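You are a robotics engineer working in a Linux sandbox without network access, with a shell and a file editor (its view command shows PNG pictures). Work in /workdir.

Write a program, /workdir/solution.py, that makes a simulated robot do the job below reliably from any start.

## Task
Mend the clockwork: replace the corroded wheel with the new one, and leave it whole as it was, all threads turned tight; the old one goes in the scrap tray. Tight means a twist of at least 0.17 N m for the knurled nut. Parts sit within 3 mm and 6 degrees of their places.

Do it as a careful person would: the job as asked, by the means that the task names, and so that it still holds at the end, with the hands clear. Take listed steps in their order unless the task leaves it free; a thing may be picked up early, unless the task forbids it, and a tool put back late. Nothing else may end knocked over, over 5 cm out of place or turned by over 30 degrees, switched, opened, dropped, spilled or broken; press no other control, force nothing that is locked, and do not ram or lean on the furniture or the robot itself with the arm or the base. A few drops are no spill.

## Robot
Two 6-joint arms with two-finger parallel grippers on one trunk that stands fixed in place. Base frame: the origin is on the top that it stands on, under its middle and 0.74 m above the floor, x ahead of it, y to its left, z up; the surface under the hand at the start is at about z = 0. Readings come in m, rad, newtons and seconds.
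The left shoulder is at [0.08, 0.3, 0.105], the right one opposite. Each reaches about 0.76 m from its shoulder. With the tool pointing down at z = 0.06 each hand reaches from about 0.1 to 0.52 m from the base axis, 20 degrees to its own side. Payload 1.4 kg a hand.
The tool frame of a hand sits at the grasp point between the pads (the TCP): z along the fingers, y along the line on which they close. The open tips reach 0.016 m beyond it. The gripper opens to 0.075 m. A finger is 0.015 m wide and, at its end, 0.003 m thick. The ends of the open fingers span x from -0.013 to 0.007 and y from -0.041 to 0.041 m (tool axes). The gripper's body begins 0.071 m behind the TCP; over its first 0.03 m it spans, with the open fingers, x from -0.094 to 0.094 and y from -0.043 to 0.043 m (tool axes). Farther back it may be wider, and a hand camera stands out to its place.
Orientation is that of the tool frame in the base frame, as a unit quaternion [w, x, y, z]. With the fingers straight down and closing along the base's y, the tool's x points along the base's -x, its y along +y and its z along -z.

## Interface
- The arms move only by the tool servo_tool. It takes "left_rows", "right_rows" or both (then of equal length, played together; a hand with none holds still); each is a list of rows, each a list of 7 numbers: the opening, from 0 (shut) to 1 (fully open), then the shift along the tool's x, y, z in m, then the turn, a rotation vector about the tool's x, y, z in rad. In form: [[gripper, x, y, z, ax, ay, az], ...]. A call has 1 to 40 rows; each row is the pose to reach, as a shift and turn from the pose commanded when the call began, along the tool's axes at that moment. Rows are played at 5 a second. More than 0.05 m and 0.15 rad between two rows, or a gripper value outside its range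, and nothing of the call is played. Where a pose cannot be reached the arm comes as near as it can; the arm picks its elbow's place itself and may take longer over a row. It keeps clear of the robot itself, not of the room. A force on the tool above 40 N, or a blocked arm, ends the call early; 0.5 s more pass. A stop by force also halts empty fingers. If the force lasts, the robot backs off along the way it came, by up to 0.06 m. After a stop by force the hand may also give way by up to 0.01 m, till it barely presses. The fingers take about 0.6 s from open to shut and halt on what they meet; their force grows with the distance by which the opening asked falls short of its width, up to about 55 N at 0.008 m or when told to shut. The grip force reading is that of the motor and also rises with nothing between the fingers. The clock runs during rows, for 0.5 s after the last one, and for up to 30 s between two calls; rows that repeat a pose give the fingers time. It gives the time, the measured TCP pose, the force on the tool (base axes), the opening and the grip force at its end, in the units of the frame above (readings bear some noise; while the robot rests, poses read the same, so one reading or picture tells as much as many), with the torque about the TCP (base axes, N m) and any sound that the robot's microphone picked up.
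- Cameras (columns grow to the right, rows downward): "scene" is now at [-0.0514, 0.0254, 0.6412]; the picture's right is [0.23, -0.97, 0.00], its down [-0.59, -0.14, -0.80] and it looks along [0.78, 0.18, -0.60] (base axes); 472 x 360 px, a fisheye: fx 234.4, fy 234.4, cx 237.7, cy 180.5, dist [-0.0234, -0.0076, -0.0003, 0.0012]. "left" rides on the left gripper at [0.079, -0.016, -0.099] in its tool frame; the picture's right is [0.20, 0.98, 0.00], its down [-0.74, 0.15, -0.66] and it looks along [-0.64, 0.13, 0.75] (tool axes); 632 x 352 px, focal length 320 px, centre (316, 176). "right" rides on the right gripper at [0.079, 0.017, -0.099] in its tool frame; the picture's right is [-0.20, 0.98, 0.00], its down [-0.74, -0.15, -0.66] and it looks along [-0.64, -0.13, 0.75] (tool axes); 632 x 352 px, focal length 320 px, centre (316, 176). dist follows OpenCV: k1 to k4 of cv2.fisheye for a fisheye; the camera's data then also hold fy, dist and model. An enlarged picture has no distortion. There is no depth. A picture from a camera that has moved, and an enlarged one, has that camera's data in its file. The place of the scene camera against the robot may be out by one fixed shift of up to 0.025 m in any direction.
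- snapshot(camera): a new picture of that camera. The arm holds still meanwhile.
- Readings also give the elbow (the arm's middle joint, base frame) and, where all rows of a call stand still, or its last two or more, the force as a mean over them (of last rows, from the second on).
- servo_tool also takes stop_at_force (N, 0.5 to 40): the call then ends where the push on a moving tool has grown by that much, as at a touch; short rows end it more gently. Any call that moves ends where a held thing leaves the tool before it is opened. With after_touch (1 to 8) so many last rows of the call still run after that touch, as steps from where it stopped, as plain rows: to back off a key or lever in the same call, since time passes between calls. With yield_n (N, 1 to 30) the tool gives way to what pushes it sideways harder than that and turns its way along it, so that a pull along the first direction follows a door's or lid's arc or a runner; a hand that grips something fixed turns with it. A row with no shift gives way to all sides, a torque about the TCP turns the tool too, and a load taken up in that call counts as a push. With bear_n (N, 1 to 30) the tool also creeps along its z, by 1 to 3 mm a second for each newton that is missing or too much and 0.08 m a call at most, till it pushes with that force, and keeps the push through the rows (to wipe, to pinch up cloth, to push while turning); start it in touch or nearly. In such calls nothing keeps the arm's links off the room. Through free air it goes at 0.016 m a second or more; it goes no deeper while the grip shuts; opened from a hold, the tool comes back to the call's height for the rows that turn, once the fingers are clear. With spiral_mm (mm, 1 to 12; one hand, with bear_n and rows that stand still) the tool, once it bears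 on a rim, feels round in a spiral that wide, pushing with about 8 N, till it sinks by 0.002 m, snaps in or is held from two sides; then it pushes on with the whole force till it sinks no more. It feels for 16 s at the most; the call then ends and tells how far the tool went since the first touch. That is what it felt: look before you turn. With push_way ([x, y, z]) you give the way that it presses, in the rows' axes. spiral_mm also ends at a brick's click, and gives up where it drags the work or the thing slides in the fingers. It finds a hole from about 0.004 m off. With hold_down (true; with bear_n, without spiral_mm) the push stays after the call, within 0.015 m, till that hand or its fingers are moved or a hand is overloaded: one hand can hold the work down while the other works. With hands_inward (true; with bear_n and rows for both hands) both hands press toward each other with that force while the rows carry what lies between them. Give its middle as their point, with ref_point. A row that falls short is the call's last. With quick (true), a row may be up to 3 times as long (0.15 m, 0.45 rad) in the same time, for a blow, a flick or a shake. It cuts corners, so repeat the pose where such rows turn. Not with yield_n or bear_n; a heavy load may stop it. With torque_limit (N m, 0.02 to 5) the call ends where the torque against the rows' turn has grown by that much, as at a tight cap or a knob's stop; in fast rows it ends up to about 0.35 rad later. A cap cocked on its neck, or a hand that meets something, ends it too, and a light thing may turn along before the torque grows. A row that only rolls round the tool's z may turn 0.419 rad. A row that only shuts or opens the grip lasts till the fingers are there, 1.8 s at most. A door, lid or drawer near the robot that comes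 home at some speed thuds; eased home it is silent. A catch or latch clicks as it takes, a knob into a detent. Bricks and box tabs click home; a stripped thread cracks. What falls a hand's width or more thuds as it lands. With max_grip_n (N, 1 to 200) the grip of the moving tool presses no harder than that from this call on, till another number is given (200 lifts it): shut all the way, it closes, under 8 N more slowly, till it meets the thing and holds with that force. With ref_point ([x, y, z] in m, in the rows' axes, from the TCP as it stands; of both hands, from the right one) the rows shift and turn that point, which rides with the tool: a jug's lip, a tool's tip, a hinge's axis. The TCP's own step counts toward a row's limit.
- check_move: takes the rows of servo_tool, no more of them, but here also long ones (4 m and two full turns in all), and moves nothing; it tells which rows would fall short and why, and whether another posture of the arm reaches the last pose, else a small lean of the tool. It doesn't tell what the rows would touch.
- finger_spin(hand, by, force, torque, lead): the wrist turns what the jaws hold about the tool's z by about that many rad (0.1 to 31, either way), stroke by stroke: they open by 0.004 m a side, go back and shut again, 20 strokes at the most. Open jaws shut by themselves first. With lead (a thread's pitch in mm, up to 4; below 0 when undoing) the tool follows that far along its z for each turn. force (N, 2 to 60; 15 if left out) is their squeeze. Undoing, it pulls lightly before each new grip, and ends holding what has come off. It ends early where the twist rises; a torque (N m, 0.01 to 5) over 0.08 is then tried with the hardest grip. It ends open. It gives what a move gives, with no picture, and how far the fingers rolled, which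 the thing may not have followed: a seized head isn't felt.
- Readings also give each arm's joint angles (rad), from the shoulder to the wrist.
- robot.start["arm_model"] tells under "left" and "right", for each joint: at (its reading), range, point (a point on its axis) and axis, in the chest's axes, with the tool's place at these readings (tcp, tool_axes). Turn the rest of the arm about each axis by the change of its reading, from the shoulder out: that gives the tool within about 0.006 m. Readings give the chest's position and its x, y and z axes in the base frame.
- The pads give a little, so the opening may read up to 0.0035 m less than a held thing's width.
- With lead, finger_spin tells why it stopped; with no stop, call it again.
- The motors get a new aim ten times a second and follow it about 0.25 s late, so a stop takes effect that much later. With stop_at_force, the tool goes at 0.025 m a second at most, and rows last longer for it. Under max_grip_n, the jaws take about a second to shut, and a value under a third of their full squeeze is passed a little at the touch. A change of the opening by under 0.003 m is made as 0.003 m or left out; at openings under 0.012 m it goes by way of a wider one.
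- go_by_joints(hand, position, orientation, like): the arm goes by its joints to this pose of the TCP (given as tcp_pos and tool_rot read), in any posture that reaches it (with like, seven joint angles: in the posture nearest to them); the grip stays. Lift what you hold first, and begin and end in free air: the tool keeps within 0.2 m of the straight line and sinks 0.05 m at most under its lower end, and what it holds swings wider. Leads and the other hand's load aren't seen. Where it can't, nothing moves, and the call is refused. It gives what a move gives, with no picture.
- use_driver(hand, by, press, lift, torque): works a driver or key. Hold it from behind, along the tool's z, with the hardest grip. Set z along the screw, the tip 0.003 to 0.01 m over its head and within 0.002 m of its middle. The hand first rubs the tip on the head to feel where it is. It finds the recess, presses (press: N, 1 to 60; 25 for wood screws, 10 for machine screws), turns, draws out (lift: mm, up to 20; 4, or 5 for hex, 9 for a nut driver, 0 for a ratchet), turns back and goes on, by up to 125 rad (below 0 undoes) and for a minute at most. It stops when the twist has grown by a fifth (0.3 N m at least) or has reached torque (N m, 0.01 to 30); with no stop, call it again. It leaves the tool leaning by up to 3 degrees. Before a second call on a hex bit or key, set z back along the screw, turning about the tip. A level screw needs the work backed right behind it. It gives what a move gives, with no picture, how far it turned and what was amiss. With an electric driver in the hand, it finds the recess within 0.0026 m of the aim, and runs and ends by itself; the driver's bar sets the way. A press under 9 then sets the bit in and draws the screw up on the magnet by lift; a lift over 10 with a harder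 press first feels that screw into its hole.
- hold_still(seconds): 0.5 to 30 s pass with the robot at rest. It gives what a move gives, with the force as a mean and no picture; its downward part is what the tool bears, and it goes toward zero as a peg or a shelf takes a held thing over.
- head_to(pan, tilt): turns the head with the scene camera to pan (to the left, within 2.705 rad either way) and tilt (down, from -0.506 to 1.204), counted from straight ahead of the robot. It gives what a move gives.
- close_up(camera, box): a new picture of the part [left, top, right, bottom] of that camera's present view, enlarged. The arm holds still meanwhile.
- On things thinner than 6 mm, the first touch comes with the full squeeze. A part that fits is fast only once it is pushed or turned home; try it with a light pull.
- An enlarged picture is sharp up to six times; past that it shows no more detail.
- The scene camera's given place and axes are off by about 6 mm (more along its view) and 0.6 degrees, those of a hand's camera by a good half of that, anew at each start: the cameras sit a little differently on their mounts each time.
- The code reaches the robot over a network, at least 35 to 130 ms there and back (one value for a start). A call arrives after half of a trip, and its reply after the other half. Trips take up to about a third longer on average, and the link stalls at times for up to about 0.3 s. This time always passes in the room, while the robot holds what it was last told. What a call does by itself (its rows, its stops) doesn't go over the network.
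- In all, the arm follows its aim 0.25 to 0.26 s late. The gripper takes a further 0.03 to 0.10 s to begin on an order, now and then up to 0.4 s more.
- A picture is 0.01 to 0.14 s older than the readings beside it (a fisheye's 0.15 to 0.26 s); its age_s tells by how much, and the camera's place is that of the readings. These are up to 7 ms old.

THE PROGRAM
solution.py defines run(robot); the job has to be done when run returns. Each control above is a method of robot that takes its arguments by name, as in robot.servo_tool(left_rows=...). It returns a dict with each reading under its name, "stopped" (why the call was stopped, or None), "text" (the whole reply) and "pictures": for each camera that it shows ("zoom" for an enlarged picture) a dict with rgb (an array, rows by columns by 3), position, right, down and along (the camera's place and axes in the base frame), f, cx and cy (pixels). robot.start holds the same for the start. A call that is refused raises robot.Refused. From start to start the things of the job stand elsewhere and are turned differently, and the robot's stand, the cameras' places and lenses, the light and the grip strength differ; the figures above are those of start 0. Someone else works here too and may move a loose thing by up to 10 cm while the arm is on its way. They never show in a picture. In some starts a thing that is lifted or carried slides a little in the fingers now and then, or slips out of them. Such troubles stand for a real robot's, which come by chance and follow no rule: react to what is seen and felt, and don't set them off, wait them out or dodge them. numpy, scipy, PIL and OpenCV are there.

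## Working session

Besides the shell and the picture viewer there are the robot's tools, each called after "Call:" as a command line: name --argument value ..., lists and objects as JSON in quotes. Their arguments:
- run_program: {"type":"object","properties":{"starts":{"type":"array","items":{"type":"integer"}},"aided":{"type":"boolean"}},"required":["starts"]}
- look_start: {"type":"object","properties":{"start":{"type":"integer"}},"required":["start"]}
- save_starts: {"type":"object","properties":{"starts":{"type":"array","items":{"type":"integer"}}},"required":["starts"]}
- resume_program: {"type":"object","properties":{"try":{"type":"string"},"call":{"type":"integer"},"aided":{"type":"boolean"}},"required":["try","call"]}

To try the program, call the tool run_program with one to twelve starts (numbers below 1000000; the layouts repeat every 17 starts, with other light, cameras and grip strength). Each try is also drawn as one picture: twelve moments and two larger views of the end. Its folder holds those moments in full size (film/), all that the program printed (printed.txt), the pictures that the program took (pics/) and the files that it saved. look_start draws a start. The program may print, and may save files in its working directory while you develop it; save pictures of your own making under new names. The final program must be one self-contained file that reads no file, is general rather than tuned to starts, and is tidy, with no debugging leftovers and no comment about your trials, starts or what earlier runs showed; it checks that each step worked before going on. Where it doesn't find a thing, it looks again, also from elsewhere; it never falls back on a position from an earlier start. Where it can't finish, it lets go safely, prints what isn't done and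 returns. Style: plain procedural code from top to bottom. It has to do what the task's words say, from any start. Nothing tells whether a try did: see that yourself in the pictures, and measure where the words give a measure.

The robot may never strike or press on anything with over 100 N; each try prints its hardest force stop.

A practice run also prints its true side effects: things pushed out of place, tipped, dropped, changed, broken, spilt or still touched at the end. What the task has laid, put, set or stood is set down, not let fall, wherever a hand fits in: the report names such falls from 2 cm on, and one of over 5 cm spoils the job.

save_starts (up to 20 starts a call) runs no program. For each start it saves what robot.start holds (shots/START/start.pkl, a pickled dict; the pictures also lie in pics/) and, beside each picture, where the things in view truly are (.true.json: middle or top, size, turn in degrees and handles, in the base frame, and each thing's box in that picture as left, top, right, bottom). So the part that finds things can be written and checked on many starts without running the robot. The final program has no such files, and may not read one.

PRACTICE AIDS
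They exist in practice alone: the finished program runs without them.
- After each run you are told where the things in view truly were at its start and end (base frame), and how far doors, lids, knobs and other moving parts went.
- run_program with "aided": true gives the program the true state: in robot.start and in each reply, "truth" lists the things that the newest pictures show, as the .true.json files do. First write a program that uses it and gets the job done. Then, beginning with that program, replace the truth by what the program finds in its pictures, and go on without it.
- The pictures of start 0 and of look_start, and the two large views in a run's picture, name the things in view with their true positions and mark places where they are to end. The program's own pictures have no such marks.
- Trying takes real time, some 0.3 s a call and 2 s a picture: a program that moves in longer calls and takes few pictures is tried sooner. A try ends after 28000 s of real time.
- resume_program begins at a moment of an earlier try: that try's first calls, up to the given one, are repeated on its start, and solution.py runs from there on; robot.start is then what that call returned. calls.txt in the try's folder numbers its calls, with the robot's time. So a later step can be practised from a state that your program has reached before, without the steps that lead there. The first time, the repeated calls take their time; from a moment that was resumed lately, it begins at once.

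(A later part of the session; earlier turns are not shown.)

```bash
cd /workdir/dev; cat arm.py scene.py
```

```text
# ---------------------------------------------------------------- the arms

JOINTS = [0, 1, 3, 4, 5, 6]
ARM = {}
WORLD = {}


class Mishap(Exception):
    """A step did not work out."""


def need(thing, complaint):
    if thing is None or thing is False or thing is np.False_:
        raise Mishap(complaint)
    return thing


def tool_reading(reply, hand):
    return frame(reply[hand + "_tcp_pos"], Rotation.from_quat(np.roll(reply[hand + "_tool_rot"], -1)).as_matrix())


def take_readings(reply):
    for hand, arm in ARM.items():
        q = np.array(reply[hand + "_joint angles"])[JOINTS]
        moved = np.abs(q - arm["q"])
        if moved.max() > 0.002:
            arm["P"][:6, :6] += np.diag(np.minimum(0.0015 + 0.03 * moved, 0.006) ** 2)
        arm.update(q=q, read=tool_reading(reply, hand), width=reply[hand + "_grip_width"],
                   force=np.array(reply[hand + "_wrist_force"]), moment=np.array(reply[hand + "_moment"]))
    return reply


def set_up_arms(start):
    for hand in ("left", "right"):
        model, chest = start["arm_model"][hand], np.array(start["chest position"])
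        home = frame(model["tcp"] + chest, Rotation.from_matrix(np.array(model["tool_axes"]).T).as_matrix())
        pic = start["pictures"][hand]
        mount = inv(tool_reading(start, hand)) @ view_of(pic)["pose"]
        ARM[hand] = {"at": np.array(model["at"])[JOINTS], "range": np.array(model["range"])[JOINTS],
                     "point": np.array(model["point"])[JOINTS] + chest, "axis": unit(np.array(model["axis"])[JOINTS]),
                     "home": home, "side": 1 if hand == "left" else -1, "resting": False, "known": False, "q": np.array(model["at"])[JOINTS], "grip": 1.0, "aim": tool_reading(start, hand),
                     "told mount": mount, "mount": mount, "error": np.zeros(9),
                     "lens": (pic["f"], np.array([pic["cx"], pic["cy"]]), pic["rgb"].shape[:2]),
                     "P": np.diag(np.r_[np.radians([1.5, 1.2, 1.2, 2, 2, 2]), 0.011, 0.011, 0.002] ** 2)}
    take_readings(start)


def forward(hand, q):
    """Pose of the tool at the joint angles q, and its Jacobian in base axes."""
    arm = ARM[hand]
    T, points, axes = np.eye(4), [], []
    for point, axis, angle in zip(arm["point"], arm["axis"], q - arm["at"]):
        points.append(apply(T, point))
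        axes.append(T[:3, :3] @ axis)
        R = rot(axis * angle)
        T = T @ frame(point - R @ point, R)
    T = T @ arm["home"]
    return T, np.vstack([np.cross(axes, T[:3, 3] - points).T, np.transpose(axes)])


def true_tool(hand, read=None):
    """Where the tool truly is: its reading, corrected by the learnt joint offsets and base shift."""
    arm = ARM[hand]
    q, error = arm["q"], arm["error"]
    return (frame(error[6:]) @ forward(hand, q + error[:6])[0] @ inv(forward(hand, q)[0])
            @ (arm["read"] if read is None else read))


def joints_for(hand, W, margin=0.02):
    """Joint readings that truly bring the tool to W, or None if it is out of reach."""
    arm = ARM[hand]
    W = frame(-arm["error"][6:]) @ W
    d = W[:3, 3] - 0.15 * W[:3, 2] - arm["point"][0]
    q = arm["at"].copy()
    q[0] = np.arctan2(d[1], d[0]) * arm["axis"][0][2]
    R = forward(hand, q)[0][:3, :3].T @ W[:3, :3]
    q[5] = np.clip(np.arctan2(R[1, 0] - R[0, 1], R[0, 0] + R[1, 1]) * arm["axis"][5] @ arm["home"][:3, 2], -2, 2)
    lo, hi = arm["range"][:, 0] + margin + arm["error"][:6], arm["range"][:, 1] - margin + arm["error"][:6]
    lo[2] = 0.35
    scale = np.array([1, 1, 1, 0.2, 0.2, 0.2])
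    for _ in range(25):
        T, J = forward(hand, q)
        e = np.r_[W[:3, 3] - T[:3, 3], rotvec(W[:3, :3] @ T[:3, :3].T)] * scale
        if np.linalg.norm(e) < 2e-5:
            return q - arm["error"][:6]
        J = J * scale[:, None]
        step = np.linalg.solve(J.T @ J + 1e-5 * np.eye(6), J.T @ e)
        q = np.clip(q + step * min(1.0, 0.5 / np.abs(step).max()), lo, hi)
    return None


def reading_for(hand, W):
    """The reading at which the tool truly stands at W, for a W near its present pose."""
    arm = ARM[hand]
    q = arm["q"].copy()
    offset = inv(forward(hand, q)[0]) @ arm["read"]
    goal = frame(-arm["error"][6:]) @ W @ inv(offset)
    for _ in range(8):
        T, J = forward(hand, q + arm["error"][:6])
        e = np.r_[goal[:3, 3] - T[:3, 3], rotvec(goal[:3, :3] @ T[:3, :3].T)]
        q = q + np.linalg.solve(J.T @ J + 1e-6 * np.eye(6), J.T @ e)
    return forward(hand, q)[0] @ offset


def pointing(p, yaw, lean=0.0):
    """Tool pose at p, fingers down, camera looking toward yaw, finger tips leant that way by lean."""
    return frame(p, rot((0, 0, yaw)) @ rot((0, np.pi - lean, 0)))


def hold_here(robot, hand, reply):
    """Send the tool to where it is, so that its aim is known again."""
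    ARM[hand]["aim"] = ARM[hand]["read"]
    take_readings(robot.go_by_joints(hand=hand, position=list(map(float, reply[hand + "_tcp_pos"])),
                                     orientation=list(map(float, reply[hand + "_tool_rot"])),
                                     like=list(map(float, reply[hand + "_joint angles"]))))


def play(robot, hand, poses, grips=None, **options):
    """Send the tool through these poses (as readings), one row each."""
    arm = ARM[hand]
    grips = [arm["grip"]] * len(poses) if grips is None else grips
    rows = [[float(g), *map(float, untwist(inv(arm["aim"]) @ W))] for g, W in zip(grips, poses)]
    reply = take_readings(robot.servo_tool(**{hand + "_rows": rows}, **options))
    arm.update(aim=arm["read"] if reply["stopped"] else poses[-1], grip=grips[-1])
    if "out of reach" in reply["text"]:
        hold_here(robot, hand, reply)
        raise Mishap("the arm fell short")
    need(not reply["stopped"] or "torque_limit" in options, "the arm was stopped")
    return reply


def between(A, B, step=0.03, turn=0.13):
    d = untwist(inv(A) @ B)
    n = int(max(1, np.ceil(np.linalg.norm(d[:3]) / step), np.ceil(np.linalg.norm(d[3:]) / turn)))
    return [A @ twist(d * i / n) for i in range(1, n + 1)]


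def move(robot, hand, W, step=0.03, width=None, **options):
    """Straight move to the true pose W nearby."""
    poses = between(ARM[hand]["aim"], reading_for(hand, W), step)
    return play(robot, hand, poses, None if width is None else [width / 0.075] * len(poses), **options)


def swing(robot, hand, W, width=None):
    """Longer move through free air to the true pose W, joint by joint at an even height."""
    arm = ARM[hand]
    q0, q1 = arm["q"], need(joints_for(hand, W, 0.0), "out of reach")
    A, B = forward(hand, q0)[0], forward(hand, q1)[0]
    path = [forward(hand, q0 + t * (q1 - q0))[0] for t in np.linspace(0, 1, 41)]
    for t, T in zip(np.linspace(0, 1, 41), path):
        T[2, 3] = max(T[2, 3], A[2, 3] + t * (B[2, 3] - A[2, 3]))
    d = np.array([untwist(inv(a) @ b) for a, b in zip(path, path[1:])])
    cost = np.r_[0, np.cumsum(np.maximum(np.linalg.norm(d[:, :3], axis=1) / 0.04,
                                         np.linalg.norm(d[:, 3:], axis=1) / 0.24))]
    n = int(np.ceil(cost[-1] + 1e-6))
    poses = []
    for c in np.linspace(0, cost[-1], n + 1)[1:]:
        i = min(np.searchsorted(cost, c, side="right") - 1, 39)
        poses.append(path[i] @ twist(d[i] * (c - cost[i]) / max(cost[i + 1] - cost[i], 1e-9)))
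    for i in range(0, len(poses), 40):
        part = poses[i:i + 40]
        reply = play(robot, hand, part, None if width is None else [width / 0.075] * len(part), quick=True)
    return reply


def set_grip(robot, hand, width, rows=1, **options):
    return play(robot, hand, [ARM[hand]["aim"]] * rows, [width / 0.075] * rows, **options)


# ---------------------------------------------------------------- looking with a hand

def blank(view, Q):
    """Mark what lies behind these points, given in the camera's frame, as not seen."""
    cv2.fillConvexPoly(view["free"], cv2.convexHull(np.round(pixels(view, Q)).astype(np.int32)), 0)


def look(robot, hand, point=None, size=None):
    """A picture of the hand's camera, enlarged to a field of that size round a point if a size is given."""
    arm = ARM[hand]
    if size is None:
        view = view_of(robot.snapshot(camera=hand)["pictures"][hand])
    else:
        f, centre, (h, w) = arm["lens"]
        Q = apply(inv(true_tool(hand) @ arm["mount"]), point)
        half = np.array([w, h]) / h * np.clip(f * size / Q[2], h / 6, h) / 2
        u = np.clip(Q[:2] / Q[2] * f + centre, half, (w, h) - half)
        box = [float(x) for x in (*(u - half), *(u + half))]
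        view = view_of(robot.close_up(camera=hand, box=box)["pictures"]["zoom"])
    view["read"] = view["pose"] @ inv(arm["told mount"])
    for hull in finger_hulls(arm["width"]):
        blank(view, apply(inv(arm["mount"]), hull))
    view["free"] = cv2.erode(view["free"], np.ones((5, 5), np.uint8))
    return view


def camera_pose(hand, view):
    return true_tool(hand, view["read"]) @ ARM[hand]["mount"]


def calibrate_camera(hand, pic):
    """Find from the outline of the open fingers how the camera truly sits on the hand."""
    arm = ARM[hand]
    found = fit(view_of(pic), [(shape([finger_edges(0.075)]), np.eye(4))], inv(arm["told mount"]),
                spread(0.004, 0.01), tries=24)
    arm["mount"] = inv(found["pose"])
    return found["score"]


def movement_parts():
    return [(SHAPE["stand"], np.eye(4))] + [(SHAPE[name], B) for name, B in WORLD["fitted"].items()]


def held_part(hand):
    if hand not in WORLD["held"]:
        return []
    name, B = WORLD["held"][hand]
    return [(SHAPE[name], inv(ARM[hand]["mount"]) @ B)]


def error_jacobian(hand, S):
    """How the pose S, as the hand's camera sees it, twists with the arm's errors."""
    T, J = forward(hand, ARM[hand]["q"] + ARM[hand]["error"][:6])
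    J = np.c_[J, np.eye(6, 3)]
    J[:3] += np.cross(J[3:].T, S[:3, 3] - T[:3, 3] - ARM[hand]["error"][6:]).T
    return -np.kron(np.eye(2), S[:3, :3].T) @ J


def sight_stand(hand, view):
    """Learn the arm's present error from where the stand shows in its camera. False if it doesn't show."""
    arm, S = ARM[hand], WORLD["stand"]
    G = error_jacobian(hand, S)
    T0 = inv(camera_pose(hand, view)) @ S
    for extra, tries in ((0.0, 6 if arm["known"] else 150), (1.0, 100)):
        P = arm["P"] + extra * np.diag(np.r_[np.radians(np.full(6, 0.7)), 0.005, 0.005, 0.0005] ** 2)
        C = G @ P @ G.T
        found = fit(view, movement_parts(), T0, C, held_part(hand), tries)
        if found["score"] > 0.52:
            break
    trace("stand", hand, view, found, movement_parts(), held_part(hand), T0)
    if found["score"] < 0.45 or found["count"] < 30:
        return False
    K = P @ G.T @ np.linalg.inv(C)
    for _ in range(4):
        arm["error"] = arm["error"] + K @ untwist(inv(S) @ camera_pose(hand, view) @ found["pose"])
    arm.update(P=P - K @ (C - found["cov"]) @ K.T, known=True)
    return True


def fit_part(view, name, T0, C, others=(), tries=6):
    """Fit a part that is expected at T0 in the camera's frame; if it fits poorly, try it turned about its axis."""
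    parts = [(SHAPE[name], np.eye(4))]
    found = fit(view, parts, T0, C, others, tries)
    if found["score"] < 0.6:
        found = max(found, fit(view, parts, T0, C, others, max(tries // 2, 60 // len(SHAPE[name]["turns"])), SHAPE[name]["turns"]),
                    key=lambda found: found["merit"])
    trace(name, "", view, found, parts, others, T0)
    return found


def in_axes(C, R):
    """The covariance C of a pose, given along the axes of a frame that is turned by R."""
    return np.kron(np.eye(2), R.T) @ C @ np.kron(np.eye(2), R)


def field(name):
    return None if name == "bridge" else 2.4 * SHAPE[name]["radius"] + 0.004


def gripping(hand):
    return abs(ARM[hand]["width"] - SHAPE[WORLD["held"][hand][0]]["width"] + 0.0013) < 0.0035


def sight_held(robot, hand):
    """See how the part sits between the fingers."""
    arm, (name, B) = ARM[hand], WORLD["held"][hand]
    need(gripping(hand), "it is not in the fingers")
    view = look(robot, hand, apply(true_tool(hand) @ B, (0, 0, 0.01)), field(name))
    for slid in (1, 4):
        C = in_axes(spread(np.array([0.0012 * slid, 0.0007, 0.0012 * slid]), (1, 2.5 * slid, 3)), B[:3, :3])
        found = fit_part(view, name, inv(arm["mount"]) @ B, C, tries=4 * slid ** 2)
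        if found["score"] > 0.55:
            break
    need(found["score"] > 0.45, "it doesn't show in the fingers")
    WORLD["held"][hand] = name, arm["mount"] @ found["pose"]
    return view


def sight_part(robot, hand, name, P, shift, tilt):
    """Where a part that is expected at P, give or take that shift and tilt, stands for this hand, or None."""
    size = None if name == "bridge" else field(name) + 4 * shift
    view = look(robot, hand, apply(P, (0, 0, 0.01)), size)
    camera = camera_pose(hand, view)
    others = [(part, inv(camera) @ WORLD["stand"] @ B) for part, B in movement_parts()[1:] if part is not SHAPE[name]]
    C = spread(np.array([shift, shift, 0.6 * shift]), (tilt, tilt, 4))
    found = fit_part(view, name, inv(camera) @ P, C, others, 6 if shift < 0.004 else 40)
    return camera @ found["pose"] if found["score"] > 0.5 and found["count"] > 25 else None


# ---------------------------------------------------------------- the table as the head sees it

CELL, PAD = 0.0016, 90
GRID = np.stack(np.meshgrid(np.arange(0.02, 0.57, CELL), np.arange(-0.54, 0.66, CELL), indexing="ij"), -1)


def top_view(views, z):
    """The pictures laid on the level plane at height z, each cell from the picture that has it nearest its middle."""
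    P = np.dstack([GRID, np.full(GRID.shape[:2], z)])
    rgb, best = np.zeros(P.shape, np.uint8), np.ones(P.shape[:2])
    for view in views:
        u = pixels(view, apply(inv(view["pose"]), P)).astype(np.float32)
        off = np.abs(2 * u / (np.array(view["free"].shape[::-1]) - 1) - 1).max(2)
        off[cv2.remap(view["free"], u[..., 0], u[..., 1], cv2.INTER_NEAREST) == 0] = 1
        rgb[off < best] = cv2.remap(view["rgb"], u[..., 0], u[..., 1], cv2.INTER_LINEAR)[off < best]
        best = np.minimum(best, off)
    return rgb


def edge_maps(rgb):
    """For 12 directions, how clearly an edge of the top view runs that way at each cell."""
    grad = gradients(rgb, 0.7)
    total = grad[..., 0] + grad[..., 2] + 1e-12
    clear = total / (total + 0.035 ** 2)
    maps = []
    for a in np.arange(12) * np.pi / 12:
        across = grad @ np.float32([np.cos(a) ** 2, -np.sin(2 * a), np.sin(a) ** 2])
        maps.append(np.pad(cv2.GaussianBlur(clear * (across / total) ** 6 - 0.2 * clear, (0, 0), 0.8), PAD))
    return maps


def match(maps, cells, stride):
    """At each place of the padded maps, the sum of their values at these offsets from it."""
    h, w = np.array(maps[0].shape) - 2 * PAD
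    score = np.zeros(maps[0][:h:stride, :w:stride].shape, np.float32)
    for m, (i, j) in zip(maps, np.round(cells).astype(int) + PAD):
        score += m[i:i + h:stride, j:j + w:stride]
    return score


def peaks(scores, count, apart):
    """Row, column and number of the highest values in a series of score maps, that many cells apart."""
    best, which = -np.inf, 0
    for k, score in enumerate(scores):
        which, best = np.where(score > best, k, which), np.maximum(best, score)
    found = []
    for _ in range(count):
        i, j = np.unravel_index(best.argmax(), best.shape)
        found.append((i, j, which[i, j]))
        cv2.circle(best, (int(j), int(i)), apart, -1, -1)
    return found


def way_of(rows, columns):
    return np.round(np.arctan2(columns, rows) * 12 / np.pi).astype(int) % 12


def scan(views, E, yaws, count):
    """The likeliest places (x, y, yaw) on the table for the level edges E."""
    stride = 1 if len(yaws) == 1 else 2
    level = np.round(E[:, 2] / 0.012)
    maps = {k: edge_maps(top_view(views, E[level == k, 2].mean())) for k in set(level)}
    turned = [(E[:, :3] @ rot((0, 0, yaw)).T, E[:, 3:] @ rot((0, 0, yaw)).T) for yaw in yaws]
    scores = (match([maps[k][way] for k, way in zip(level, way_of(t[:, 0], t[:, 1]))], p[:, :2] / CELL, stride)
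              for p, t in turned)
    return [(*GRID[i * stride, j * stride], yaws[k]) for i, j, k in peaks(scores, count, 12 // stride)]


def spot(view, name, point, sizes, others=()):
    """Search a picture for a part that lies any way up, about as far off as a point in the camera's frame."""
    part, plain = SHAPE[name], [(SHAPE[name]["plain"], np.eye(4))]
    coarse = shrunk_view(view, 24 * point[2] / (view["f"] * part["radius"]))
    rough = shrunk_view(view, 15 * point[2] / (view["f"] * part["radius"]))
    maps, ray, drafts = edge_maps(rough["rgb"]), unit(point), []
    for side in (1, -1):
        guesses = []
        for k in np.arange(0.5, 150):
            c = 1 - k / 150 * (1.0 if name in NUTS else 0.8)
            axis = -side * tipping((0, 0, 1), ray) @ (np.sqrt(1 - c * c) * np.cos(2.4 * k), np.sqrt(1 - c * c) * np.sin(2.4 * k), c)
            T = frame(point, tipping((0, 0, 1), axis)) @ inv(MIDDLE)
            E = outline(part["plain"], inv(T)[:3, 3])
            _, u, n = normals(rough, E[~hidden(E[:, :3], inv(T)[:3, 3], part["plain"], -0.0004)], T)
            guesses += [(T, size, [maps[way] for way in way_of(n[:, 0], -n[:, 1])], (u - pixels(rough, point))[:, ::-1])
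                        for size in sizes]
        for i, j, k in peaks((match(m, u * size, 1) / (len(u) + 10) for _, size, m, u in guesses), 4, 6):
            T, size = guesses[k][:2]
            p = np.r_[((j, i) - rough["c"]) / rough["f"], 1] * point[2] / size
            T = frame(p, tipping(ray, unit(p)) @ T[:3, :3]) @ inv(MIDDLE)
            drafts.append(fit(coarse, plain, T, along_ray(T, 0.04 * p[2], spread(0.001, (6, 6, 0.1))), others))
    found = [fit(view, [(part, np.eye(4))], draft["pose"], along_ray(draft["pose"], 0.015 * point[2], spread(0.0006, 3)),
                 others, 2, part["turns"]) for draft in sorted(drafts, key=lambda draft: -draft["merit"])[:4]]
    return sorted(found, key=lambda found: -found["merit"])


def tray_in(views):
    """Pose of the floor of the red scrap tray, or None."""
    rgb = top_view(views, 0.016).astype(np.float32)
    r, g, b = np.moveaxis(rgb + 10, 2, 0)
    red = (r > 1.7 * g) & (g - b < 0.25 * (r - b))
    area = cv2.blur(np.float32(1.4 * red - 0.4 * rgb.any(2)), (int(0.115 / CELL),) * 2)
    return flat(*GRID[area > area.max() - 0.005].mean(0), 0.004) if area.max() > 0.3 else None


def bare_table(views):
    """Mask of the cells where the table is bare."""
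    rgb = top_view(views, 0.0)
    colour = cv2.GaussianBlur(np.log(rgb.astype(np.float32) + 10), (0, 0), 1.5)
    tint = colour - colour.mean(2, keepdims=True)
    grad = gradients(rgb, 1.0)
    bare = (np.linalg.norm(tint - np.median(tint, (0, 1)), axis=2) < 0.15) & (grad[..., 0] + grad[..., 2] < 0.08 ** 2)
    bare = cv2.erode((bare & rgb.any(2)).astype(np.uint8), np.ones((5, 5), np.uint8))
    _, label, stats, _ = cv2.connectedComponentsWithStats(bare, connectivity=4)
    return (bare > 0) & (stats[label, cv2.CC_STAT_AREA] * CELL ** 2 > 0.03)
```

```bash
cd /workdir/dev; cat plan.py dbg.py full.py t_spot.py ph.py ed.py
```

```text
# ---------------------------------------------------------------- choosing a hand, a grip and a place

TRAVEL_Z = 0.14
LEANS = (0.0, 0.15, 0.3, 0.45)


def wrapped(angle):
    return (angle + np.pi) % (2 * np.pi) - np.pi


def yaw_of(T):
    return np.arctan2(T[1, 0], T[0, 0])


def heading(W):
    """The way that the camera of a tool at W looks."""
    return np.arctan2(-W[0, 1], W[1, 1])


def from_base(hand, p):
    return np.asarray(p)[..., :2] - ARM[hand]["point"][0][:2]


def bearing(hand, p):
    return np.arctan2(*from_base(hand, p)[::-1])


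def raised(W, by):
    return frame((0, 0, by)) @ W


def seat(name):
    return WORLD["stand"] @ frame(SEAT[name])


def on_stand(P):
    return (np.abs(apply(inv(WORLD["stand"]), P[:3, 3])[:2]) < (0.11, 0.06)).all()


def clearance(name, P):
    """How far a part that stands at P has to rise to be free."""
    return SHAPE[name]["pin"] + 0.006 if on_stand(P) else 0.03


def overhead(hand, W, z=TRAVEL_Z, margin=0.04):
    """The pose W at height z, leant outward as little as the arm needs to reach it, or None."""
    x, y = unit(from_base(hand, W[:3, 3]))
    for lean in np.arange(0, 0.65, 0.1):
        H = frame((W[0, 3], W[1, 3], z), rot((y * lean, -x * lean, 0)) @ W[:3, :3])
        if hand in WORLD["held"] and WORLD["held"][hand][0] == "bridge":
            H = raised(H, 0.1 * abs((H @ WORLD["held"][hand][1])[2, 0]))
        if joints_for(hand, H, margin) is not None:
            return H
    return None


def in_the_way(name, P):
    """Points on top of the movement that the gripper has to clear when it holds that part at P."""
    if not on_stand(P):
        points = np.vstack([oblong(0.11, 0.06, 0.027, 20, 10), oblong(0.1, 0.027, 0.098, 20, 5)])[:, :3]
    else:
        points = np.vstack([apply(B, ring(r, top, x, y, 16)[:, :3]) for part, B in movement_parts()
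                            for x, y, r, _, top, _ in part["cyls"]])
        points = points[np.linalg.norm(points[:, :2] - SEAT[name][:2], axis=1) > SHAPE[name]["radius"] + 0.002]
    return apply(WORLD["stand"], points)


def touches(W, width, points):
    x, y, z = apply(inv(W), points).T
    up = 0.018 - z
    fingers = (up > 0) & (x < 0.012) & (x > -0.0135 - 0.87 * up) & (np.abs(y) < width / 2 + 0.007 + 0.35 * up)
    return (fingers | ((z < -0.063) & (np.abs(x) < 0.105) & (np.abs(y) < 0.055))).any()


def cramped(hand, W):
    """Whether a low tool at W would meet the foot of its own arm or the trunk."""
    p = W[:3, 3] - ARM[hand]["error"][6:]
    aside = ARM[hand]["side"] * wrapped(heading(W) - bearing(hand, p))
    foot = 0.105 if 0.5 < aside < 1.0 else 0.16 if abs(aside) > 0.75 else 0.19
    trunk = 0.115 if -0.1 < aside < 1.0 else 0.15
    return p[2] < 0.09 and (np.linalg.norm(from_base(hand, p)) < foot or np.linalg.norm(p[:2]) < trunk)


def usual_hold(name, lean, side=0.0):
    """Pose of a part in the tool's frame when it is taken with that lean."""
    return inv(pointing((0, 0, SHAPE[name]["pad"] + 0.004 * lean), side, lean) @ frame((0.002, 0, -0.01)))


def tool_for(hand, name, P, B, margin=0.04):
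    """A tool pose within reach at which the part, held at B, stands at P, or None. Round parts may spin."""
    ahead = bearing(hand, P[:3, 3]) - heading(P @ inv(B))
    points = in_the_way(name, P)
    spins = np.roll([0, 0.4, -0.4, 0.8, -0.8, 1.2, -1.2, 1.6, -1.6], -(0, 3, 4, 1, 2, 5)[WORLD["attempt"] % 6])
    for spin in [0.0] if name == "bridge" else ahead + spins * ARM[hand]["side"]:
        W = P @ flat(0, 0, 0, spin) @ inv(B)
        if (not cramped(hand, W) and not touches(W, SHAPE[name]["width"] + 0.014, points)
                and all(joints_for(hand, raised(W, up), margin) is not None for up in (clearance(name, P), 0))
                and overhead(hand, W) is not None):
            return W
    return None


def choose_grip(name, places):
    """A hand and a hold with which the part can stand at all these places, or None."""
    far = {hand: max(np.linalg.norm(from_base(hand, P[:3, 3])) for P in places) for hand in ARM}
    for lean in LEANS:
        for hand in sorted(far, key=far.get):
            for side in (np.pi / 2, -np.pi / 2) if name == "bridge" else (0.0,):
                B = usual_hold(name, lean, side)
                if far[hand] < 0.52 and all(tool_for(hand, name, P, B, 0.09) is not None for P in places):
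                    return hand, B
    return None


def footprint(name):
    """Circles (x, radius) that cover a part."""
    if name == "bridge":
        return [(0.0, 0.04)] + [(x, 0.014) for x in (-0.09, -0.065, -0.04, 0.04, 0.065, 0.09)]
    return [(0.0, SHAPE[name]["radius"])]


def free_place(hand, name, B, near):
    """A place on the bare table, close to the point near, where this hand can set the part down, or None."""
    local = apply(inv(WORLD["stand"]), np.dstack([GRID, np.zeros(GRID.shape[:2])]))
    bare = WORLD["bare"] & ((np.abs(local[..., 0]) > 0.115) | (np.abs(local[..., 1]) > 0.065))
    for other, P in WORLD["loose"].items():
        for x, r in footprint(other):
            bare &= np.linalg.norm(GRID - apply(P, (x, 0, 0))[:2], axis=2) > r
    room = cv2.distanceTransform(np.pad(bare, 1).astype(np.uint8), cv2.DIST_L2, 5)[1:-1, 1:-1] * CELL
    spots = GRID[::6, ::6].reshape(-1, 2)
    out = from_base(hand, spots)
    radius, options = np.linalg.norm(out, axis=1), []
    for turn in (0, 0.5, -0.5, 1, -1, 1.5, -1.5) if name == "bridge" else (0,):
        yaw = np.arctan2(out[:, 1], out[:, 0]) + turn - heading(inv(B))
        gap = np.full(len(spots), 1.0)
        for x, r in footprint(name):
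            i, j = np.round((spots + x * np.c_[np.cos(yaw), np.sin(yaw)] - GRID[0, 0]) / CELL).astype(int).T
            gap = np.minimum(gap, room[np.clip(i, 0, len(room) - 1), np.clip(j, 0, room.shape[1] - 1)] - r)
        cost = (np.linalg.norm(spots - near[:2], axis=1) + 6 * np.maximum(0.035 - gap, 0) + 0.02 * abs(turn)
                + 2 * np.maximum(np.abs(radius - 0.28) - 0.08, 0) + 3 * np.maximum(spots[:, 0] - 0.37, 0))
        ok = (gap > 0.016) & (radius > 0.2) & (radius < 0.44) & (np.linalg.norm(spots, axis=1) > 0.17)
        options += list(np.c_[cost, spots, yaw][ok])
    for _, x, y, yaw in sorted(options, key=lambda option: option[0])[:600]:
        if tool_for(hand, name, flat(x, y, 0, yaw), B, 0.12) is not None:
            return flat(x, y, 0, yaw)
    return None


def nut_grip(name, hands=("left", "right")):
    """The hand, the lean and the range of headings that give the longest strokes on a nut."""
    P, best = seat(name), (0.0, None)
    for hand in hands:
        ahead = bearing(hand, P[:3, 3])
        far = np.linalg.norm(from_base(hand, P[:3, 3]))
        for lean in LEANS if far < 0.52 else ():
            span = 0.0
            while span < 1.99 and all(joints_for(hand, nut_pose(name, ahead + s, lean, 0.008), 0.05) is not None
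                                      for s in (span + 0.1, -span - 0.1)):
                span += 0.1
            if span - lean - far > best[0] and tool_for(hand, name, P, usual_hold(name, lean), 0.07) is not None:
                best = (span - lean - far, (hand, lean, ahead - span, ahead + span))
            if span > 1.7:
                break
    return best[1]


def nut_pose(name, yaw, lean, rise):
    return flat(*seat(name)[:3, 3] + (0, 0, rise), yaw) @ inv(usual_hold(name, lean))


import pickle, time, os
np.set_printoptions(precision=4, suppress=True, linewidth=170)
DBG = {"n": 0, "f": open("trace.txt", "w"), "log": [], "t": 0}


def say(*a):
    print("[%d %.0fs]" % (len(DBG["log"]), DBG["t"]), *a, file=DBG["f"], flush=True)


def trace(tag, hand, view, found, parts, others, T0):
    DBG["n"] += 1
    im = view["rgb"].copy()
    im[view["free"] == 0] = im[view["free"] == 0] // 2 + np.array([0, 0, 50], np.uint8)
    E = seen_edges(view, parts, found["pose"], others)
    for p in pixels(view, apply(found["pose"], E[:, :3])):
        cv2.circle(im, tuple(np.round(p * 16).astype(int)), 10, (255, 0, 0), -1, cv2.LINE_AA, 4)
    cv2.putText(im, "%s %.2f" % (tag, found["score"]), (3, 28), 0, 0.45, (255, 255, 0), 1)
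    cv2.imwrite("v%03d.jpg" % DBG["n"], im[:, :, ::-1], [cv2.IMWRITE_JPEG_QUALITY, 92])
    D = inv(T0) @ found["pose"]
    ref = inv(T0)[:3, 3] + 0.13 * inv(T0)[:3, 2] if tag == "stand" else np.zeros(3)
    say("v%03d" % DBG["n"], tag, hand, "s %.2f n %d" % (found["score"], found["count"]), "d", ((apply(D, ref) - ref) * 1000).round(1), np.degrees(rotvec(D[:3, :3])).round(1))
    pickle.dump({"tag": tag, "hand": hand, "call": len(DBG["log"]), "found": found, "T0": T0, "others": others, "parts": parts, "free": np.packbits(view["free"]),
                 "png": cv2.imencode(".png", view["rgb"])[1], "pic": DBG.get("pic"), "ARM": ARM, "WORLD": WORLD}, open("v%03d.pkl" % DBG["n"], "wb"))


class Log:
    def __init__(s, robot):
        s.r = robot; s.start = robot.start; s.Refused = robot.Refused

    def __getattr__(s, name):
        f = getattr(s.r, name)

        def g(**k):
            t = time.time(); r = f(**k)
            rr = {a: b for a, b in r.items() if a != 'pictures'}
            rr['pictures'] = {c: {a: b for a, b in p.items() if a != 'rgb'} for c, p in r.get('pictures', {}).items()}
            if rr['pictures']: DBG["pic"] = list(rr['pictures'].values())[0]
            DBG["log"].append((len(DBG["log"]) + 1, name, k, rr, time.time() - t)); DBG["t"] = r.get("time_s", DBG["t"])
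            if r["stopped"]: say("STOPPED", name, r["stopped"])
            extra = [l for l in r["text"].split("\n") if not l.startswith(("left_", "right_", "time_s", "chest", "head pan", "left joints", "right joints"))]
            if extra and name not in ("snapshot", "close_up"): say(name, " | ".join(extra))
            return r
        return g


def state(hand, tag=""):
    a = ARM[hand]; W = true_tool(hand)
    say(tag, hand, "stand-frame", (apply(inv(WORLD["stand"]), W[:3, 3]) * 1000).round(1), "lag", ((a["read"] - a["aim"])[:3, 3] * 1000).round(1),
        "tilt", np.degrees(W[:2, 2]).round(1), "q6 %.2f" % a["q"][5], "F", a["force"], "M", a["moment"], "w", a["width"])


def checkpoint(name):
    pickle.dump((ARM, WORLD), open("ck_%d_%s.pkl" % (len(DBG["log"]), name), "wb"))


def restore(path):
    a, w = pickle.load(open(path, "rb")); ARM.update(a); WORLD.update(w)


def run(robot):
    try:
        main(Log(robot))
    finally:
        pickle.dump(DBG["log"], open("log.pkl", "wb"))


def restore_v(robot, path):
    d = pickle.load(open(path, "rb")); ARM.update(d["ARM"]); WORLD.update(d["WORLD"])
    if "left_tcp_pos" in robot.start:
        take_readings(robot.start)
        for a in ARM.values(): a["aim"] = a["read"]; a["grip"] = a["width"] / 0.075


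def main(robot):
    begin(robot)
    for k, (step, name) in enumerate(STEPS):
        checkpoint("s%d" % k)
        say("=====", step.__name__, name)
        try:
            persist(robot, step, name)
        except Mishap:
            print("GAVE UP", name); return
    for hand in ARM:
        rest(robot, hand)
    print("done at %.0f s" % DBG["t"])
from ph import *
from multiprocessing import Pool
TR={34:{'third wheel':[(.339,.323,.014)],'escape wheel':[(.181,.061,.025)],'bridge':[(.294,.162,.008)],'first nut':[(.32,.592,.007),(.344,.408,.013)],'old wheel':[(.283,.453,.017)]},
36:{'third wheel':[(.208,-.027,.013)],'escape wheel':[(.278,.307,.013)],'new wheel':[(.4,.075,.056)],'bridge':[(.362,.32,.022)],'first nut':[(.365,-.022,.007),(.524,.074,.007)],'old wheel':[(.43,-.089,.013)]},
39:{'third wheel':[(.411,.258,.013)],'escape wheel':[(.253,.002,.025)],'new wheel':[(.522,-.061,.013)],'bridge':[(.479,.255,.008)],'first nut':[(.266,.546,.007),(.363,.087,.007)],'old wheel':[(.333,.085,.014)]},
40:{'third wheel':[(.215,.128,.013)],'escape wheel':[(.191,.035,.014)],'new wheel':[(.295,-.156,.016)],'bridge':[(.274,.127,.013)],'first nut':[(.388,-.228,.007),(.43,-.31,.007)],'old wheel':[(.195,-.067,.013)]},
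47:{'third wheel':[(.228,.281,.038)],'escape wheel':[(.486,.272,.014)],'new wheel':[(.225,.278,.013)],'bridge':[(.315,.125,.008)],'first nut':[(.504,-.104,.007),(.085,.044,.007)],'old wheel':[(.427,.222,.071)]},
37:{'third wheel':[(.379,.064,.016)],'escape wheel':[(.428,-.401,.013)],'new wheel':[(.342,-.13,.013)],'bridge':[(.387,-.185,.014)],'first nut':[(.224,.234,.007),(.293,-.061,.034)],'old wheel':[(.254,-.172,.017)]}}
def tiles(s):
    return [photo(int(f[-7:-4]),f'021_start{s}') for f in sorted(glob.glob(f'/workdir/runs/021_start{s}/p0*.pkl'))]
SIZES=(0.9,0.97,1.04,1.12)
def one(a):
    s,name,p=a; d=min(tiles(s),key=lambda d:np.linalg.norm(d['point'][:2]-p[:2])); v=d['v']; t=time.time()
    R=spot(v,name,apply(inv(d['camera']),d['point']),SIZES); t=time.time()-t
    P=[d['camera']@r['pose']@MIDDLE for r in R]; e=[np.linalg.norm(q[:3,3]-p) for q in P]
    k=next((i for i in range(len(R)) if e[i]<0.025),0)
    im=show(v,[(SHAPE[name],np.eye(4))],R[k]['pose']); u=pixels(v,apply(inv(d['camera']),p)); h=(40 if 'nut' in name else 85 if name!='bridge' else 150)
    im=cv2.resize(cv2.getRectSubPix(im,(2*h,2*h),tuple(map(float,u))),(230,230),interpolation=cv2.INTER_CUBIC)
    cv2.putText(im,'%d %s %.2f t%d'%(s,name[:6],R[k]['score'],np.degrees(np.arccos(P[k][2,2]))),(2,12),0,.45,(255,255,0),1)
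    return '%d %-12s %.1fs '%(s,name,t)+' '.join('%.2f/%dmm/%d°'%(r['score'],x*1e3,np.degrees(np.arccos(q[2,2]))) for r,x,q in zip(R,e,P)),im
if __name__=='__main__':
    A=[(s,n,np.array(p)) for s in TR for n in TR[s] for p in TR[s][n] if len(sys.argv)<2 or sys.argv[1] in n]
    A.sort(key=lambda a:a[1])
    R=Pool().map(one,A)
    for r in R: print(r[0])
    save('m',grid([r[1] for r in R],8))
import pickle,json,glob,time,sys
exec(''.join(open('/workdir/dev/'+f).read() for f in 'vis.py fit.py shapes.py arm.py scene.py plan.py'.split()))
from util import load,grid,save,dots
np.set_printoptions(precision=4,suppress=True,linewidth=170)
def photo(n,run='014_start24'):
    d=pickle.load(open(f'/workdir/runs/{run}/p{n:03d}.pkl','rb')); pic=dict(d['pic']); pic['rgb']=cv2.imread(f'/workdir/runs/{run}/p{n:03d}.png')[:,:,::-1].copy()
    v=view_of(pic); v['free']=np.unpackbits(d['free'])[:v['free'].size].reshape(v['free'].shape); d['v']=v; return d
def bright(im): return np.clip(255*(im/max(np.percentile(im,99),1))**0.7,0,255).astype(np.uint8)
def rect(v,T,z,R=0.036,n=360):
    g=np.linspace(-R,R,n); P=np.dstack([*np.meshgrid(g,-g),np.full((n,n),z)])
    u=pixels(v,apply(T,P)).astype(np.float32); return cv2.remap(v['rgb'],u[...,0],u[...,1],cv2.INTER_CUBIC)
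_J={}
def vtrace(f):
    d=pickle.load(open(f,'rb')); pic=dict(d['pic']); run=f[:f.rindex('/')]
    if 'png' in d: pic['rgb']=cv2.imdecode(d['png'],1)
    else:
        if run not in _J: _J[run]=[(j,json.load(open(j))) for j in sorted(glob.glob(run+'/pics/*.json')) if 'true' not in j]
        j=min(_J[run],key=lambda a:np.abs(np.array(a[1]['position'])-pic['position']).sum()+abs(a[1]['f']-pic['f']))[0]
        pic['rgb']=cv2.imread(j[:-5]+'.png')[:,:,::-1].copy()
    v=view_of(pic); v['free']=np.unpackbits(d['free'])[:v['free'].size].reshape(v['free'].shape); d['v']=v; return d
NEW={'nut 1':'first nut','nut 2':'second nut','old':'old wheel','new':'new wheel','third':'third wheel','escape':'escape wheel'}
def nm(n): return NEW.get(n,n)
def show(v,parts,T,others=()):
    im=bright(v['rgb']); E=seen_edges(v,parts,T,others); dots(im,pixels(v,apply(T,E[:,:3])),(255,0,0)); return im
def mm(D): return (untwist(D)*[1e3,1e3,1e3,57.3,57.3,57.3]).round(1)
class F:
    def __init__(s,n): s.n='/workdir/dev/'+n; s.s=open(s.n).read()
    def rep(s,a,b):
        assert s.s.count(a)==1,(s.n,s.s.count(a),a)
        s.s=s.s.replace(a,b); s.save()
    def cut(s,a,b,new):
        i=s.s.index(a); j=s.s.index(b,i+1) if b else len(s.s); s.s=s.s[:i]+new+s.s[j:]; s.save()
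    def save(s): open(s.n,'w').write(s.s)
```

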